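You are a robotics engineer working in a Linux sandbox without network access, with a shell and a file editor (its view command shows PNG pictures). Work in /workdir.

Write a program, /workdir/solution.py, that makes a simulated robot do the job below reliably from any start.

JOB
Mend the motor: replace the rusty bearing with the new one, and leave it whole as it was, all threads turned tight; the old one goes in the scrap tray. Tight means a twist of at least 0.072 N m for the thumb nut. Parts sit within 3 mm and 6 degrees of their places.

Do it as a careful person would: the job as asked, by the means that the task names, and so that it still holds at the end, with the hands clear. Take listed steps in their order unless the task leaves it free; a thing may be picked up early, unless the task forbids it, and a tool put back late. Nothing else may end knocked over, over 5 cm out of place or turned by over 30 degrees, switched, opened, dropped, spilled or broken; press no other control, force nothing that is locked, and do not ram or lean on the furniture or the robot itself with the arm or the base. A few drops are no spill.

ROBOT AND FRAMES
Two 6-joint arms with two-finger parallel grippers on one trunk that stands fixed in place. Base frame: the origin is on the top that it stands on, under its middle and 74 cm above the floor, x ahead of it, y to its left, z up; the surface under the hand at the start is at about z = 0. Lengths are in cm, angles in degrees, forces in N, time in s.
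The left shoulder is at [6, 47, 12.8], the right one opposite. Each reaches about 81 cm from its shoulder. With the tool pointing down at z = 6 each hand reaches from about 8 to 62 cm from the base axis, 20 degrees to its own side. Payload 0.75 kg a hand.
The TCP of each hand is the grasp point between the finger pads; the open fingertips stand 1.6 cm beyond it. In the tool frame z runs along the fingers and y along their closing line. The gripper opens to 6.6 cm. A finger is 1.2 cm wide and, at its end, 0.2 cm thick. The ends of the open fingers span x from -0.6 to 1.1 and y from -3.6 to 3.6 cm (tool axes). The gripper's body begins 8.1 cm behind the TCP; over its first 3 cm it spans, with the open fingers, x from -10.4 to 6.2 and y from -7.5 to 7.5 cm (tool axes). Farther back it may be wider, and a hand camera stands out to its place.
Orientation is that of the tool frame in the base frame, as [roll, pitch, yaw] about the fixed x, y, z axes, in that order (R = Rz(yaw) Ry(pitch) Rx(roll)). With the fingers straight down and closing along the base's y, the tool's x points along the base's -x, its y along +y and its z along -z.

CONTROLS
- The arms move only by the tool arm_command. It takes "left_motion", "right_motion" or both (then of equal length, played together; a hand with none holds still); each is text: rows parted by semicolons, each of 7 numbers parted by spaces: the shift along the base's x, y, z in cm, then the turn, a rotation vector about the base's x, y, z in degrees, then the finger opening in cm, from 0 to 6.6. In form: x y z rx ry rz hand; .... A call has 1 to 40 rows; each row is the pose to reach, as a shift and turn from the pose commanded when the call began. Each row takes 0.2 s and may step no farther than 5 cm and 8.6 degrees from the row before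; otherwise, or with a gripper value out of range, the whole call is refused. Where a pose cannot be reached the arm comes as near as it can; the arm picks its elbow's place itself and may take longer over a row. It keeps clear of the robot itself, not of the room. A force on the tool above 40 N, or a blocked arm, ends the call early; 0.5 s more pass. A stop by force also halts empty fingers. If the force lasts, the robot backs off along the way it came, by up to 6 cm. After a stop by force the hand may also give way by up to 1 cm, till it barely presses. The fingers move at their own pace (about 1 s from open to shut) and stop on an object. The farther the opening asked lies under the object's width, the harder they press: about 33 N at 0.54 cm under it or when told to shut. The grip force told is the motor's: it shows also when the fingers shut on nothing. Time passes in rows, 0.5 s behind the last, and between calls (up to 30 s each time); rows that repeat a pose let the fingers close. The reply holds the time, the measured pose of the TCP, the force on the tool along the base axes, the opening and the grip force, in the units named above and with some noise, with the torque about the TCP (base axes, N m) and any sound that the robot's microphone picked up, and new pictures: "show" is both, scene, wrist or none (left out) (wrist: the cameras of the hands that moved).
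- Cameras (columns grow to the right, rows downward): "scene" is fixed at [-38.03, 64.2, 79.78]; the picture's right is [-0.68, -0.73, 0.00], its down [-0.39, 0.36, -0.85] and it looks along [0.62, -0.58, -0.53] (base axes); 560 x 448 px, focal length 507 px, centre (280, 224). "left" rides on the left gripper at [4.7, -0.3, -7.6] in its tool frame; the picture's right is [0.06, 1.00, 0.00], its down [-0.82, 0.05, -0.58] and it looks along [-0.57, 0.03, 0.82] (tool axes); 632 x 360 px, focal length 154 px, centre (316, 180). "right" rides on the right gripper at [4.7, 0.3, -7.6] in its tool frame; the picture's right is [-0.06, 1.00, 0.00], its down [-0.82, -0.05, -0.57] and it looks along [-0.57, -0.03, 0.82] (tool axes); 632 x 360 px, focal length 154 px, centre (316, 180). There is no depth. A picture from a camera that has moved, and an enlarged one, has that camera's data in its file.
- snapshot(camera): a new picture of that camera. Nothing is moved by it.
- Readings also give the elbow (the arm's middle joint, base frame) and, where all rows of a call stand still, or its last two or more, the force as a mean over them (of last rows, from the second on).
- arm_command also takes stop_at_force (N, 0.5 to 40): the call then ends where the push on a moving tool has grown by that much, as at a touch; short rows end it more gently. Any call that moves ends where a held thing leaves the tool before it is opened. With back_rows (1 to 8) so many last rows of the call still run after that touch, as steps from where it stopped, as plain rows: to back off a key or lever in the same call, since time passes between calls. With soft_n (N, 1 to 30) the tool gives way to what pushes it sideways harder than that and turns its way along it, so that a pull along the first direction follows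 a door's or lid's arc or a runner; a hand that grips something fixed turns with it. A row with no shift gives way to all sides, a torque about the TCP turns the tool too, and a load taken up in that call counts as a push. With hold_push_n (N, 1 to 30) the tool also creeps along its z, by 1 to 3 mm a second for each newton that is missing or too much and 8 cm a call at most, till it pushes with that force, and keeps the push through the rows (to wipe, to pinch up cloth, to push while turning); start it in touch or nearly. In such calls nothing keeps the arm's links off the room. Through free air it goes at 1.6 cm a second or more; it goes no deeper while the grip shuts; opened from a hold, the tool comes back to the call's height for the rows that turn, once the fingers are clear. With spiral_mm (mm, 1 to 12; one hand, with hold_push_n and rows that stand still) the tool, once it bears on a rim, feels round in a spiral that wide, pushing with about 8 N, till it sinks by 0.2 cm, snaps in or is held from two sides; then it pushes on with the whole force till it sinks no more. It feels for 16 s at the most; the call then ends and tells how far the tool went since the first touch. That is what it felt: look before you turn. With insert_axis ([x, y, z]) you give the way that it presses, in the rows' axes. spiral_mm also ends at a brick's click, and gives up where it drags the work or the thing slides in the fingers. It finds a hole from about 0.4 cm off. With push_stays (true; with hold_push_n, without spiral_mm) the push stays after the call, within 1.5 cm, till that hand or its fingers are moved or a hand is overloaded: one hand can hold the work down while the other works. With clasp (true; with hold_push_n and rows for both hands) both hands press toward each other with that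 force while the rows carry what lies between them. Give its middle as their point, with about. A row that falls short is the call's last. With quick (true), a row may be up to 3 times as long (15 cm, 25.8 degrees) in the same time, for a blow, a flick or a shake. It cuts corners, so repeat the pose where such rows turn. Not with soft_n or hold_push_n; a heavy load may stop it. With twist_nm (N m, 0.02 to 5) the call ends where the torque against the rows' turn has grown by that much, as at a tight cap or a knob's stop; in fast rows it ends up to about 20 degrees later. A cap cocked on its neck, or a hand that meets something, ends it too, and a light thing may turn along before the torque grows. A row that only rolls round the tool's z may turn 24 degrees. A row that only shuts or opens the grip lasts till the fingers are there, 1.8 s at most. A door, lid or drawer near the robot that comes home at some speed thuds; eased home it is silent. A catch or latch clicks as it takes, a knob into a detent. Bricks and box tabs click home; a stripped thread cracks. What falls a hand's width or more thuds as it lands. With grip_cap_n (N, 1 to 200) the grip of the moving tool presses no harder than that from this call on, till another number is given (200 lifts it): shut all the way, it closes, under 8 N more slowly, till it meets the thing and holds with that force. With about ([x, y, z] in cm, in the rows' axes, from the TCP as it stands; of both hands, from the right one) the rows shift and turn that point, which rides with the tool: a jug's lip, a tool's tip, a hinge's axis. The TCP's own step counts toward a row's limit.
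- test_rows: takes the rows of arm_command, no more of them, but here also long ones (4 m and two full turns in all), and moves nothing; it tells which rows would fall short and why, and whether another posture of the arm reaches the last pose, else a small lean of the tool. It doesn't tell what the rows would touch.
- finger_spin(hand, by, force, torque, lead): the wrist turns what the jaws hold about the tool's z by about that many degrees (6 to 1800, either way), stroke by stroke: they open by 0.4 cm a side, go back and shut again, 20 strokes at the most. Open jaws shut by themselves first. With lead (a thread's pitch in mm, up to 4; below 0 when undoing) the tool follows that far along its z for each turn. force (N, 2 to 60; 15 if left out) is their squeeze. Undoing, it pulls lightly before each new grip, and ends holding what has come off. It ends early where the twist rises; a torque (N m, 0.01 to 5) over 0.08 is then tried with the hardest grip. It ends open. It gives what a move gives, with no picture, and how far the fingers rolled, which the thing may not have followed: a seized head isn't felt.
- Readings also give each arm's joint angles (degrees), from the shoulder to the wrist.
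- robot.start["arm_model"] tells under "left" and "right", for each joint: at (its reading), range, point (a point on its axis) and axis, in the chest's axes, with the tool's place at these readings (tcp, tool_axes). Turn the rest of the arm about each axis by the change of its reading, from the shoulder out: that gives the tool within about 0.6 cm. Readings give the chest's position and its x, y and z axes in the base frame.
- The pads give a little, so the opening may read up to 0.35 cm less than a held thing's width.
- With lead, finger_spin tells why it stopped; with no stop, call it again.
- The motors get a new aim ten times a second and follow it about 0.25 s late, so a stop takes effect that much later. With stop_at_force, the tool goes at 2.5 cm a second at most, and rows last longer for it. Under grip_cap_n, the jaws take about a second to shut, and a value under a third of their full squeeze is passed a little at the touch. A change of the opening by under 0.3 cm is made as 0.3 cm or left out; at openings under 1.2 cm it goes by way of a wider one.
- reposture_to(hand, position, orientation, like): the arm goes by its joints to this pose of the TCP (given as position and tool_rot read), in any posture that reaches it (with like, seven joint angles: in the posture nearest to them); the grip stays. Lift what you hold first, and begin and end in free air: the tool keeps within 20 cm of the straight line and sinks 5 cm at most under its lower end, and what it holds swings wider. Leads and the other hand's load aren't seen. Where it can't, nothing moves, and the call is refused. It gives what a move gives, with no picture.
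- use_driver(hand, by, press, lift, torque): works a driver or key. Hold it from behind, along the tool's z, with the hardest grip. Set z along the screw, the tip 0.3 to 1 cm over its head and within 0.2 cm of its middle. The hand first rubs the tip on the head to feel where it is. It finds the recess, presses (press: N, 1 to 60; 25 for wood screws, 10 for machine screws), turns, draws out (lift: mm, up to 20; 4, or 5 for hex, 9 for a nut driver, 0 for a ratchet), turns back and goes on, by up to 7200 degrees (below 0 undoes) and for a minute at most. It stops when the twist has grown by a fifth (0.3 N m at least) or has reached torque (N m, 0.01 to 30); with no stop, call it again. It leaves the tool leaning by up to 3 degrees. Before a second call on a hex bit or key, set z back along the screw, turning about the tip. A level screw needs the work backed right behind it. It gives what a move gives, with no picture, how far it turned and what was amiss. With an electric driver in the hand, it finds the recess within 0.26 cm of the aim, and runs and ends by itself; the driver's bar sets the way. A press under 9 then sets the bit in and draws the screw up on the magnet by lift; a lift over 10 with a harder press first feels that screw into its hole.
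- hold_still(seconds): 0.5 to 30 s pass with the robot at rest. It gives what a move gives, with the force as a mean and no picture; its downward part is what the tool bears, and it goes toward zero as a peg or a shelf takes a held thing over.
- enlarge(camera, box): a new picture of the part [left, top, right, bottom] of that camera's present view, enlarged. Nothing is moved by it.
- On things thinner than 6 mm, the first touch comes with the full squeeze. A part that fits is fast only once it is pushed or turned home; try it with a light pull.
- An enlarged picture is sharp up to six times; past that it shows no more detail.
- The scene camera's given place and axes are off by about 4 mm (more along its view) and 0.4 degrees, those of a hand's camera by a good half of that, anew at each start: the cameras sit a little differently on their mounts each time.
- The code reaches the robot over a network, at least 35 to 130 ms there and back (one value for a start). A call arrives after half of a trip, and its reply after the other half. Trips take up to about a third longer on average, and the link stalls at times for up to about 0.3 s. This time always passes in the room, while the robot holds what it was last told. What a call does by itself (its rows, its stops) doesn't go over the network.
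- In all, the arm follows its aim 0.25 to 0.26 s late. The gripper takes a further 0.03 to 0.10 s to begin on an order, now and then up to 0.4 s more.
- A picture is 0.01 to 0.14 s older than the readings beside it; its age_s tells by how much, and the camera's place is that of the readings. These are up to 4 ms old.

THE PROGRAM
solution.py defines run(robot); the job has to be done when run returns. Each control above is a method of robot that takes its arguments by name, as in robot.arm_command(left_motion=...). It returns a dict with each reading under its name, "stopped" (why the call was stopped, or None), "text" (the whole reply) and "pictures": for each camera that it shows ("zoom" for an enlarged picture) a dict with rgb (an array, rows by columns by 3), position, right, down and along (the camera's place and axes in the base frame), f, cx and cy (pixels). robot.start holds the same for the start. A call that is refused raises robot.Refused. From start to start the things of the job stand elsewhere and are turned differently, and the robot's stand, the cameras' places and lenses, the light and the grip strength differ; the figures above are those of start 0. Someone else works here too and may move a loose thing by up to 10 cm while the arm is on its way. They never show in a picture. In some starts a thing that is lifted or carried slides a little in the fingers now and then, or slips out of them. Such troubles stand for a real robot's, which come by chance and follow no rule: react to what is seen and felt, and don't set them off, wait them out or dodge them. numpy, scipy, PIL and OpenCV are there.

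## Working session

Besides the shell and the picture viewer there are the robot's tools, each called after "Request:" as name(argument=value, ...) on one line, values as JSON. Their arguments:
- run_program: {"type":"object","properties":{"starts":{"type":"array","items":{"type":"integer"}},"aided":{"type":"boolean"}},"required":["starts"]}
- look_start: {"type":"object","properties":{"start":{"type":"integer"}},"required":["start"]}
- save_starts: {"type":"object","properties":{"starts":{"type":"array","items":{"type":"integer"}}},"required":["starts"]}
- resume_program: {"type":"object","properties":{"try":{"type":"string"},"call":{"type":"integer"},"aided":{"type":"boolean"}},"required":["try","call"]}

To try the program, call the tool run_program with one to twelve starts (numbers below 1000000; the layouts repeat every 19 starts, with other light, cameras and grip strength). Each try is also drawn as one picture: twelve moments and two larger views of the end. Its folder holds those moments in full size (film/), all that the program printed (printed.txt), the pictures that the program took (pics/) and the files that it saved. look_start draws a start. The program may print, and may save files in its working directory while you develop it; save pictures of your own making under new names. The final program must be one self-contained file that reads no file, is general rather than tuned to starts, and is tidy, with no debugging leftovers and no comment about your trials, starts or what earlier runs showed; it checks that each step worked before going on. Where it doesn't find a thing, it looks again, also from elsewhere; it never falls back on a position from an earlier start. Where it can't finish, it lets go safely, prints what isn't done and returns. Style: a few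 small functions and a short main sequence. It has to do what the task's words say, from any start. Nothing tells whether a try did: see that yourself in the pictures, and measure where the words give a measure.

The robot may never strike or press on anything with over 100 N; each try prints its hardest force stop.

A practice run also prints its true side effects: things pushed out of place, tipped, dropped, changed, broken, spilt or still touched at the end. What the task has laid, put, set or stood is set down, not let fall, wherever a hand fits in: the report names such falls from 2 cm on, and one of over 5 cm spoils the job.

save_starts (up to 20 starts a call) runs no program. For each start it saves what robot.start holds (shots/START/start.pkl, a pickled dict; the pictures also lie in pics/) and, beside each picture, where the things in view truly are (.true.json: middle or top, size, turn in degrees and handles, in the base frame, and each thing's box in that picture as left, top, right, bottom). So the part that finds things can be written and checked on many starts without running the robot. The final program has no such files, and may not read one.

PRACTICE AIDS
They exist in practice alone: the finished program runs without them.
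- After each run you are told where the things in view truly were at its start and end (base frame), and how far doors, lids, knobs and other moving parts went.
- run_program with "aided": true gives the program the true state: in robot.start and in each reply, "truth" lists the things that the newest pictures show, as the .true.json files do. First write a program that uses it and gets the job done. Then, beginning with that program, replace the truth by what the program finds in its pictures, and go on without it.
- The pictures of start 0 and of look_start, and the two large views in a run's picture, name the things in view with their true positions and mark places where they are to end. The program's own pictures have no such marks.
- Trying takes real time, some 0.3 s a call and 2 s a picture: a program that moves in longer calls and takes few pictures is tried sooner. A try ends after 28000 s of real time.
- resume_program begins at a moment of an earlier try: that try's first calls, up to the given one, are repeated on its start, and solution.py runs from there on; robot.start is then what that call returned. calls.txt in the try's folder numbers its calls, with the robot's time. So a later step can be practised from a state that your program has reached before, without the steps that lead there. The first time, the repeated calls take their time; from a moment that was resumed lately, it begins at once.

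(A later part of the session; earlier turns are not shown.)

Request:
run_program(starts=[54,55,56,57,58,59,60,61,62,63,64,65])

```text
start 54: the program ran to its end; ended at 1377 s after 1120 calls; force stops 0; side effects: none; picture: runs/052_start54/film.png
truly, at the start (base frame, cm): new bearing middle [36.1, -9.1, 0.8], turned -20.0 degrees; fan wheel middle [30.0, 4.0, 14.8], turned -90.0 degrees; thumb nut middle [27.3, -0.7, 12.5], turned -90.0 degrees; fan cowl middle [30.0, 4.0, 14.3], turned -90.0 degrees; scrap tray top [15.0, -9.9, 0.4], turned 16.0 degrees; scrap tray middle [15.0, -9.9, 1.4], turned 16.0 degrees; leaflet middle [52.2, 6.7, 13.3], turned -92.0 degrees
truly, at the end (base frame, cm): fan wheel middle [30.0, 4.0, 14.8], turned -90.0 degrees; thumb nut middle [27.3, 8.7, 12.5], turned -86.0 degrees; thumb nut middle [27.3, -0.7, 12.5], turned -106.0 degrees; fan cowl middle [30.0, 4.0, 14.3], turned -91.0 degrees; rusty bearing middle [15.0, -9.8, 1.2], turned -83.0 degrees; scrap tray top [15.1, -9.9, 0.4], turned 16.0 degrees; leaflet middle [52.2, 6.7, 13.3], turned -92.0 degrees
The motor has its new bearing and is whole again.

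start 55: the program ran to its end; ended at 1309 s after 1026 calls; force stops 1, the hardest at 40 N; side effects: none; picture: runs/052_start55/film.png
truly, at the start (base frame, cm): new bearing middle [27.0, -14.9, 0.8], turned 36.0 degrees; fan wheel middle [25.0, 4.0, 14.8], turned -90.0 degrees; thumb nut middle [22.3, 8.7, 12.5], turned -90.0 degrees; fan cowl middle [25.0, 4.0, 14.3], turned -90.0 degrees; scrap tray top [35.1, -33.5, 0.4], turned -60.0 degrees; leaflet middle [44.6, 9.0, 13.3], turned -89.0 degrees; scrap tray middle [35.1, -33.5, 1.4], turned -60.0 degrees
truly, at the end (base frame, cm): end shield middle [25.7, 4.0, 12.1], turned -90.0 degrees; fan wheel middle [22.5, 23.3, 1.1], turned -76.0 degrees; thumb nut middle [30.4, 4.0, 12.5], turned -84.0 degrees; thumb nut middle [12.4, -9.5, 0.9], turned -51.0 degrees; fan cowl middle [40.2, 44.5, 5.1], turned -27.0 degrees; rusty bearing middle [35.2, -33.6, 1.2], turned -106.0 degrees; scrap tray top [35.1, -33.5, 0.4], turned -60.0 degrees; scrap tray middle [35.1, -33.5, 1.4], turned -60.0 degrees; leaflet middle [44.6, 9.0, 13.3], turned -89.0 degrees
Stopped: the second thumb nut was not found. Not done: do up the second thumb nut; do up the third thumb nut; fit the fan wheel; fit the collar; fit the fan cowl; take the hands away

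start 56: the program ran to its end; ended at 1292 s after 1027 calls; force stops 0; side effects: none; picture: runs/052_start56/film.png
truly, at the start (base frame, cm): new bearing middle [22.5, 16.2, 0.8], turned 100.0 degrees; fan wheel middle [30.0, 4.0, 14.8], turned -90.0 degrees; fan cowl middle [30.0, 4.0, 14.3], turned -90.0 degrees; scrap tray top [28.7, -33.4, 0.4], turned -79.0 degrees; scrap tray middle [28.7, -33.4, 1.4], turned -79.0 degrees; leaflet middle [54.8, 7.8, 13.3], turned -94.0 degrees
truly, at the end (base frame, cm): new bearing middle [30.0, 4.0, 12.2], turned 105.0 degrees; fan wheel middle [30.0, 4.0, 14.8], turned -90.0 degrees; thumb nut middle [35.4, 4.0, 12.5], turned -88.0 degrees; thumb nut middle [27.3, 8.7, 12.5], turned -77.0 degrees; thumb nut middle [27.3, -0.7, 12.5], turned -79.0 degrees; fan cowl middle [30.0, 4.0, 14.3], turned -93.0 degrees; rusty bearing middle [28.6, -33.5, 1.2], turned -106.0 degrees; scrap tray top [28.7, -33.4, 0.4], turned -79.0 degrees; scrap tray middle [28.7, -33.4, 1.4], turned -79.0 degrees
The motor has its new bearing and is whole again.

start 57: the program ran to its end; ended at 1424 s after 1057 calls; force stops 0; side effects: none; picture: runs/052_start57/film.png
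truly, at the start (base frame, cm): new bearing middle [9.5, -6.6, 0.8], turned -85.0 degrees; fan wheel middle [25.0, -1.0, 14.8], turned -90.0 degrees; fan cowl middle [25.0, -1.0, 14.3], turned -90.0 degrees; scrap tray top [22.8, -25.6, 0.4], turned 146.0 degrees; scrap tray middle [22.8, -25.6, 1.4], turned 146.0 degrees; leaflet middle [49.1, -6.4, 13.3], turned -87.0 degrees
truly, at the end (base frame, cm): fan wheel middle [25.0, -1.0, 14.8], turned -90.0 degrees; thumb nut middle [30.4, -1.0, 12.5], turned -89.0 degrees; thumb nut middle [22.3, 3.7, 12.5], turned -79.0 degrees; thumb nut middle [22.3, -5.7, 12.5], turned -80.0 degrees; fan cowl middle [25.0, -1.0, 14.3], turned -91.0 degrees; rusty bearing middle [22.9, -25.7, 1.2], turned -86.0 degrees; scrap tray top [22.8, -25.6, 0.4], turned 146.0 degrees; scrap tray middle [22.8, -25.6, 1.4], turned 146.0 degrees; leaflet middle [49.1, -6.4, 13.3], turned -87.0 degrees
The motor has its new bearing and is whole again.

start 58: the program ran to its end; ended at 1325 s after 1074 calls; force stops 0; side effects: none; picture: runs/052_start58/film.png
truly, at the start (base frame, cm): new bearing middle [26.3, -12.2, 0.8], turned -168.0 degrees; fan wheel middle [30.0, 4.0, 14.8], turned -90.0 degrees; fan cowl middle [30.0, 4.0, 14.3], turned -90.0 degrees; scrap tray top [37.4, -21.8, 0.4], turned -65.0 degrees; scrap tray middle [37.4, -21.8, 1.4], turned -65.0 degrees; leaflet middle [53.3, 12.6, 13.3], turned -88.0 degrees
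truly, at the end (base frame, cm): fan wheel middle [30.0, 4.0, 14.8], turned -90.0 degrees; thumb nut middle [27.3, 8.7, 12.5], turned -86.0 degrees; thumb nut middle [27.3, -0.7, 12.5], turned -98.0 degrees; fan cowl middle [30.0, 4.0, 14.3], turned -91.0 degrees; rusty bearing middle [37.4, -21.9, 1.2], turned -91.0 degrees; scrap tray top [37.4, -21.8, 0.4], turned -65.0 degrees; scrap tray middle [37.4, -21.8, 1.4], turned -65.0 degrees; leaflet middle [53.3, 12.6, 13.3], turned -88.0 degrees
The motor has its new bearing and is whole again.

start 59: the program ran to its end; ended at 1300 s after 1075 calls; force stops 0; side effects: none; picture: runs/052_start59/film.png
truly, at the start (base frame, cm): new bearing middle [4.1, -19.2, 0.8], turned 98.0 degrees; fan wheel middle [25.0, 4.0, 14.8], turned -90.0 degrees; thumb nut middle [22.3, 8.7, 12.5], turned -90.0 degrees; fan cowl middle [25.0, 4.0, 14.3], turned -90.0 degrees; scrap tray top [31.2, -19.5, 0.4], turned 88.0 degrees; scrap tray middle [31.2, -19.5, 1.4], turned 88.0 degrees; leaflet middle [50.7, 0.4, 13.3], turned -96.0 degrees
truly, at the end (base frame, cm): fan wheel middle [25.0, 4.0, 14.8], turned -89.0 degrees; thumb nut middle [30.4, 4.0, 12.5], turned -86.0 degrees; thumb nut middle [22.3, 8.7, 12.5], turned -76.0 degrees; fan cowl middle [25.0, 4.0, 14.3], turned -90.0 degrees; rusty bearing middle [31.2, -19.0, 1.2], turned -91.0 degrees; scrap tray top [31.2, -19.5, 0.4], turned 88.0 degrees; scrap tray middle [31.2, -19.5, 1.4], turned 88.0 degrees
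The motor has its new bearing and is whole again.

start 60: the program ran to its end; ended at 1319 s after 1035 calls; force stops 0; side effects: none; picture: runs/052_start60/film.png
truly, at the start (base frame, cm): new bearing middle [24.8, -10.1, 0.8], turned -172.0 degrees; fan wheel middle [30.0, 4.0, 14.8], turned -90.0 degrees; thumb nut middle [27.3, 8.7, 12.5], turned -90.0 degrees; thumb nut middle [27.3, -0.7, 12.5], turned -90.0 degrees; fan cowl middle [30.0, 4.0, 14.3], turned -90.0 degrees; scrap tray top [36.6, -18.0, 0.4], turned 171.0 degrees; scrap tray middle [36.6, -18.0, 1.4], turned 171.0 degrees; leaflet middle [56.2, 11.5, 13.3], turned -92.0 degrees
truly, at the end (base frame, cm): fan wheel middle [30.0, 4.0, 14.8], turned -90.0 degrees; thumb nut middle [35.4, 4.0, 12.5], turned -101.0 degrees; thumb nut middle [27.3, 8.7, 12.5], turned -82.0 degrees; thumb nut middle [27.3, -0.7, 12.5], turned -126.0 degrees; fan cowl middle [30.0, 4.0, 14.3], turned -90.0 degrees; rusty bearing middle [36.9, -18.1, 1.2], turned -90.0 degrees; scrap tray top [36.6, -18.0, 0.4], turned 171.0 degrees; scrap tray middle [36.6, -18.0, 1.4], turned 171.0 degrees; leaflet middle [56.2, 11.5, 13.3], turned -92.0 degrees
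The motor has its new bearing and is whole again.

start 61: the program ran to its end; ended at 1374 s after 1086 calls; force stops 1, the hardest at 40 N; side effects: none; picture: runs/052_start61/film.png
truly, at the start (base frame, cm): new bearing middle [10.6, -2.0, 0.8], turned -22.0 degrees; fan wheel middle [30.0, -1.0, 14.8], turned -90.0 degrees; fan cowl middle [30.0, -1.0, 14.3], turned -90.0 degrees; scrap tray top [29.6, -19.4, 0.4], turned -111.0 degrees; scrap tray middle [29.6, -19.4, 1.4], turned -111.0 degrees; leaflet middle [56.8, -8.4, 13.3], turned -86.0 degrees
truly, at the end (base frame, cm): fan wheel middle [30.0, -1.0, 14.8], turned -89.0 degrees; thumb nut middle [35.4, -1.0, 12.5], turned -66.0 degrees; thumb nut middle [27.3, -5.7, 12.5], turned -63.0 degrees; fan cowl middle [30.0, -1.0, 14.3], turned -91.0 degrees; rusty bearing middle [29.8, -19.6, 1.2], turned -87.0 degrees; scrap tray top [29.6, -19.4, 0.4], turned -111.0 degrees; scrap tray middle [29.6, -19.4, 1.4], turned -111.0 degrees; leaflet middle [56.8, -8.4, 13.3], turned -86.0 degrees
The motor has its new bearing and is whole again.

start 62: the program ran to its end; ended at 1461 s after 1104 calls; force stops 1, the hardest at 40 N; side effects: none; picture: runs/052_start62/film.png
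truly, at the start (base frame, cm): new bearing middle [20.4, -3.3, 0.8], turned 157.0 degrees; fan wheel middle [35.0, 4.0, 14.8], turned -90.0 degrees; fan cowl middle [35.0, 4.0, 14.3], turned -90.0 degrees; scrap tray top [28.6, -24.4, 0.4], turned -117.0 degrees; scrap tray middle [28.6, -24.4, 1.4], turned -117.0 degrees; leaflet middle [60.8, 12.3, 13.3], turned -94.0 degrees
truly, at the end (base frame, cm): new bearing middle [35.0, 4.0, 12.2], turned 157.0 degrees; fan wheel middle [35.0, 4.0, 14.8], turned -94.0 degrees; thumb nut middle [40.4, 4.0, 12.5], turned 121.0 degrees; thumb nut middle [32.3, 8.7, 12.5], turned -74.0 degrees; thumb nut middle [32.3, -0.7, 12.5], turned -84.0 degrees; fan cowl middle [35.0, 4.0, 14.3], turned -89.0 degrees; rusty bearing middle [27.8, -25.4, 1.2], turned -90.0 degrees; scrap tray top [28.1, -24.0, 0.4], turned -117.0 degrees; scrap tray middle [28.1, -24.0, 1.4], turned -117.0 degrees; leaflet middle [60.8, 12.3, 13.3], turned -94.0 degrees
The motor has its new bearing and is whole again.

start 63: the program ran to its end; ended at 1509 s after 1116 calls; force stops 0; side effects: none; picture: runs/052_start63/film.png
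truly, at the start (base frame, cm): new bearing middle [44.2, -11.0, 0.8], turned -172.0 degrees; fan wheel middle [35.0, -1.0, 14.8], turned -90.0 degrees; fan cowl middle [35.0, -1.0, 14.3], turned -90.0 degrees; scrap tray top [33.0, -25.4, 0.4], turned 60.0 degrees; scrap tray middle [33.0, -25.4, 1.4], turned 60.0 degrees; leaflet middle [61.5, 0.2, 13.3], turned -89.0 degrees
truly, at the end (base frame, cm): new bearing middle [35.0, -1.0, 12.2], turned 158.0 degrees; fan wheel middle [35.0, -1.0, 14.8], turned -90.0 degrees; thumb nut middle [40.4, -1.0, 12.5], turned 22.0 degrees; thumb nut middle [32.3, -5.7, 12.5], turned -107.0 degrees; fan cowl middle [35.0, -1.0, 14.3], turned -91.0 degrees; rusty bearing middle [32.9, -25.0, 1.2], turned -90.0 degrees; scrap tray top [33.0, -25.4, 0.4], turned 60.0 degrees; scrap tray middle [33.0, -25.4, 1.4], turned 60.0 degrees
The motor has its new bearing and is whole again.

start 64: the program ran to its end; ended at 1400 s after 1088 calls; force stops 1, the hardest at 40 N; side effects: none; picture: runs/052_start64/film.png
truly, at the start (base frame, cm): new bearing middle [22.4, 17.5, 0.8], turned -71.0 degrees; fan wheel middle [20.0, 4.0, 14.8], turned -90.0 degrees; fan cowl middle [20.0, 4.0, 14.3], turned -90.0 degrees; scrap tray top [25.9, -15.0, 0.4], turned 114.0 degrees; leaflet middle [46.6, 7.2, 13.3], turned -90.0 degrees
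truly, at the end (base frame, cm): end shield middle [19.6, 4.6, 12.1], turned 30.0 degrees; fan wheel middle [20.0, 4.0, 14.8], turned -90.0 degrees; thumb nut middle [25.4, 4.0, 12.5], turned -65.0 degrees; thumb nut middle [17.3, 8.7, 12.5], turned -86.0 degrees; fan cowl middle [20.0, 4.0, 14.3], turned -89.0 degrees; rusty bearing middle [26.3, -15.1, 1.2], turned -90.0 degrees; scrap tray top [25.9, -15.0, 0.4], turned 114.0 degrees; scrap tray middle [25.9, -15.0, 1.4], turned 114.0 degrees; leaflet middle [46.6, 7.2, 13.3], turned -90.0 degrees
The motor has its new bearing and is whole again.

start 65: the program ran to its end; ended at 1270 s after 1044 calls; force stops 0; side effects: none; picture: runs/052_start65/film.png
truly, at the start (base frame, cm): new bearing middle [26.4, -14.2, 0.8], turned 32.0 degrees; fan wheel middle [30.0, 4.0, 14.8], turned -90.0 degrees; fan cowl middle [30.0, 4.0, 14.3], turned -90.0 degrees; scrap tray top [33.1, -34.3, 0.4], turned -74.0 degrees; scrap tray middle [33.1, -34.3, 1.4], turned -74.0 degrees; leaflet middle [54.9, -1.4, 13.3], turned -92.0 degrees
truly, at the end (base frame, cm): fan wheel middle [30.0, 4.0, 14.8], turned -90.0 degrees; thumb nut middle [27.3, 8.7, 12.5], turned -77.0 degrees; thumb nut middle [27.3, -0.7, 12.5], turned -74.0 degrees; fan cowl middle [30.0, 4.0, 14.3], turned -90.0 degrees; rusty bearing middle [33.5, -34.3, 1.2], turned -105.0 degrees; scrap tray top [33.2, -34.3, 0.4], turned -74.0 degrees; scrap tray middle [33.2, -34.3, 1.4], turned -74.0 degrees
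The motor has its new bearing and is whole again.
```

View /workdir/runs/052_start55/film.png

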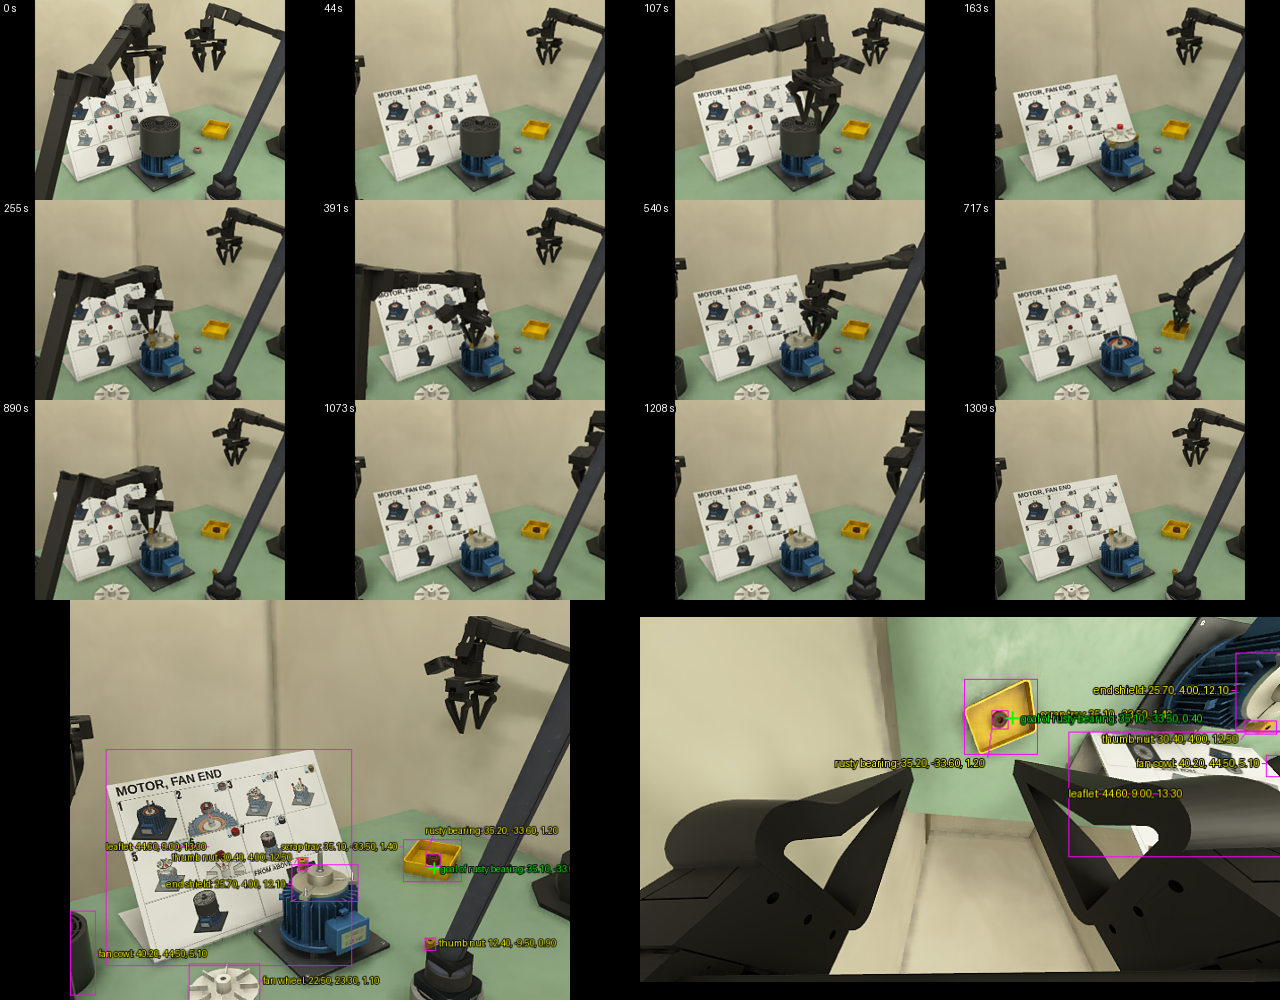

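```bash
cd /workdir; ls runs/052_start55/pics | wc -l; ls runs/052_start55/pics | grep png | sed -n '1,3p;88,130p' | tr '\n' ' '; grep -n -E "enlarge|snapshot" runs/052_start55/calls.txt | awk -F: '{print NR":"$2}' | sed -n '84,120p' | tr '\n' ';'
```

```text
364
000_left.png 000_right.png 000_scene.png 498_zoom.png 502_zoom.png 507_zoom.png 514_zoom.png 526_zoom.png 528_zoom.png 531_zoom.png 533_zoom.png 542_zoom.png 546_zoom.png 548_zoom.png 550_zoom.png 558_zoom.png 560_zoom.png 561_zoom.png 566_zoom.png 568_zoom.png 572_zoom.png 576_zoom.png 582_zoom.png 596_zoom.png 599_zoom.png 623_zoom.png 625_zoom.png 637_zoom.png 639_zoom.png 643_zoom.png 648_zoom.png 659_zoom.png 664_zoom.png 667_zoom.png 674_zoom.png 676_zoom.png 681_zoom.png 686_zoom.png 693_zoom.png 696_zoom.png 773_zoom.png 779_zoom.png 783_left.png 787_zoom.png 789_zoom.png 792_zoom.png 84:549 761.0 s enlarge;85:573 783.0 s enlarge;86:575 784.5 s enlarge;87:586 802.9 s enlarge;88:588 806.4 s enlarge;89:592 809.9 s enlarge;90:597 820.3 s enlarge;91:608 830.5 s enlarge;92:613 836.9 s enlarge;93:616 841.6 s enlarge;94:622 850.9 s enlarge;95:624 852.3 s enlarge;96:629 856.3 s enlarge;97:634 863.4 s enlarge;98:641 871.0 s enlarge;99:644 873.1 s enlarge;100:719 971.7 s enlarge;101:725 980.6 s enlarge;102:729 985.7 s snapshot;103:732 987.8 s enlarge;104:734 989.5 s enlarge;105:737 992.2 s enlarge;106:741 995.9 s snapshot;107:744 999.2 s snapshot;108:747 1002.4 s snapshot;109:753 1009.7 s snapshot;110:756 1012.9 s snapshot;111:759 1016.3 s snapshot;112:760 1016.4 s snapshot;113:765 1023.0 s enlarge;114:772 1031.3 s enlarge;115:775 1033.9 s enlarge;116:784 1045.9 s enlarge;117:788 1051.0 s snapshot;118:791 1053.1 s enlarge;119:793 1054.7 s enlarge;120:796 1057.2 s enlarge;
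```

```bash
cd /workdir; cat dev/mont.py; cd runs/052_start55/pics; ls *.png | sed -n '1,400p' | awk -F_ '$1>380 && $1<440' | tr '\n' ' '; python3 /workdir/dev/mont.py 2 632 779_zoom.png 783_left.png 787_zoom.png 789_zoom.png 792_zoom.png $(ls *_zoom.png | awk -F_ '$1>800 && $1<1000' | head -1)
```

```text
import sys,glob
from PIL import Image, ImageDraw
def mont(files,out,cols=3,w=632):
    ims=[Image.open(f).convert('RGB') for f in files]
    ims=[i.resize((w,round(i.height*w/i.width))) if i.width!=w else i for i in ims]
    rows=[ims[i:i+cols] for i in range(0,len(ims),cols)]
    H=[max(i.height for i in r) for r in rows]
    M=Image.new('RGB',(w*min(cols,len(ims)),sum(H))); y=0;k=0
    for r,h in zip(rows,H):
        for x,i in enumerate(r):
            M.paste(i,(x*w,y)); ImageDraw.Draw(M).text((x*w+3,y+2),files[k].split('/')[-1],fill=(255,255,0)); k+=1
        y+=h
    M.save(out)
if __name__=='__main__':
    mont(sys.argv[3:],'/tmp/m.png',int(sys.argv[1]),int(sys.argv[2]))
382_zoom.png 387_zoom.png 394_zoom.png 406_zoom.png 408_zoom.png 
```

View /tmp/m.png

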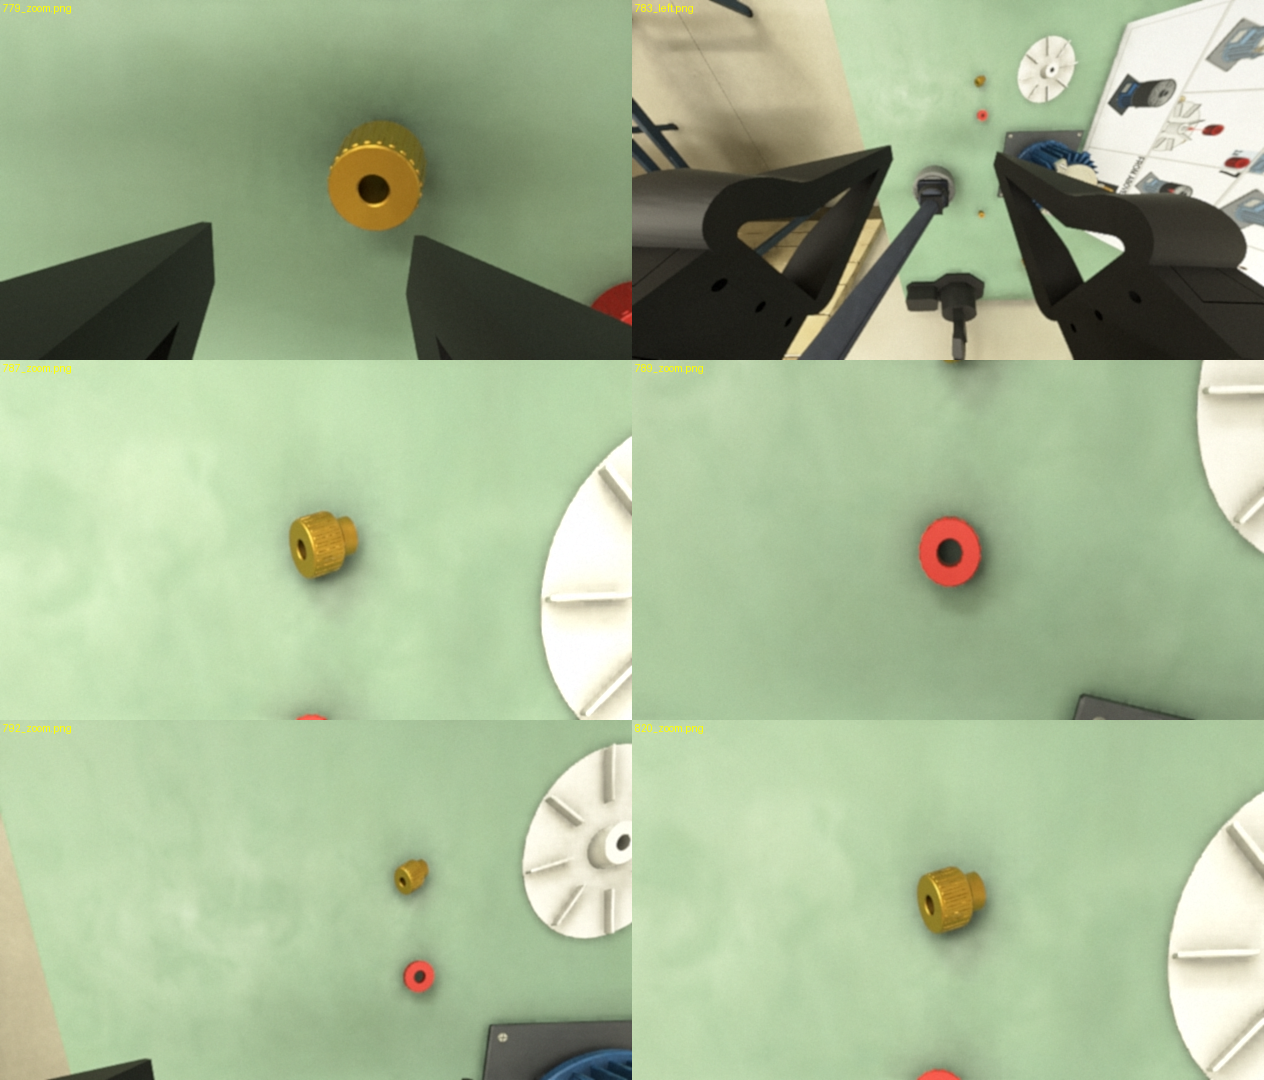

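```bash
cd /workdir; ls src dev | head -120; wc -l src/*
```

```text
dev:
__pycache__
a_.py
arm1.py
arm2.py
b.sh
brg.py
build.py
cal1.py
cal2.py
cal3.py
cal4.py
cal5.py
cam.py
ck.py
core.py
ed.py
fit0.py
g1.py
g2.py
geo.py
hooks.py
kin.py
l.sh
lib0.py
logs.py
m1.py
mont.py
nuts.py
old.py
opt.py
pl.py
push.sh
s1.py
see.py
show.py
slides.py
stiff.py
t1.py
tips.py
tr.py
x.py
x_drop.py

src:
1_geometry.py
2_vision.py
3_shapes.py
4_arm.py
5_bench.py
6_parts.py
7_job.py
8_main.py
   73 src/1_geometry.py
  189 src/2_vision.py
   50 src/3_shapes.py
  232 src/4_arm.py
  180 src/5_bench.py
  348 src/6_parts.py
  269 src/7_job.py
   24 src/8_main.py
 1365 total
041: first whole jobs (6,11,15). dev/l.sh RUN from to grep = compact log. Terminal box overhangs plate to -9.3 (modelled). Bearing jams if cocked >3deg at entry (13.0). L6 far nut: elbow hunts +-.5cm.
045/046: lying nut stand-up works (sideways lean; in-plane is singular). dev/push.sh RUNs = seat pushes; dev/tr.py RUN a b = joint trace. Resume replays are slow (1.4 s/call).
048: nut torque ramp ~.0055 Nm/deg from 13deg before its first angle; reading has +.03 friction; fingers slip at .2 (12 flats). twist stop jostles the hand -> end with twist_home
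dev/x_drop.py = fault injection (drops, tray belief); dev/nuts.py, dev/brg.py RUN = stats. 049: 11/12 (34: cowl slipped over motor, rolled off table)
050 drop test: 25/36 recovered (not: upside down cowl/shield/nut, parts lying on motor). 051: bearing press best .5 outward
```

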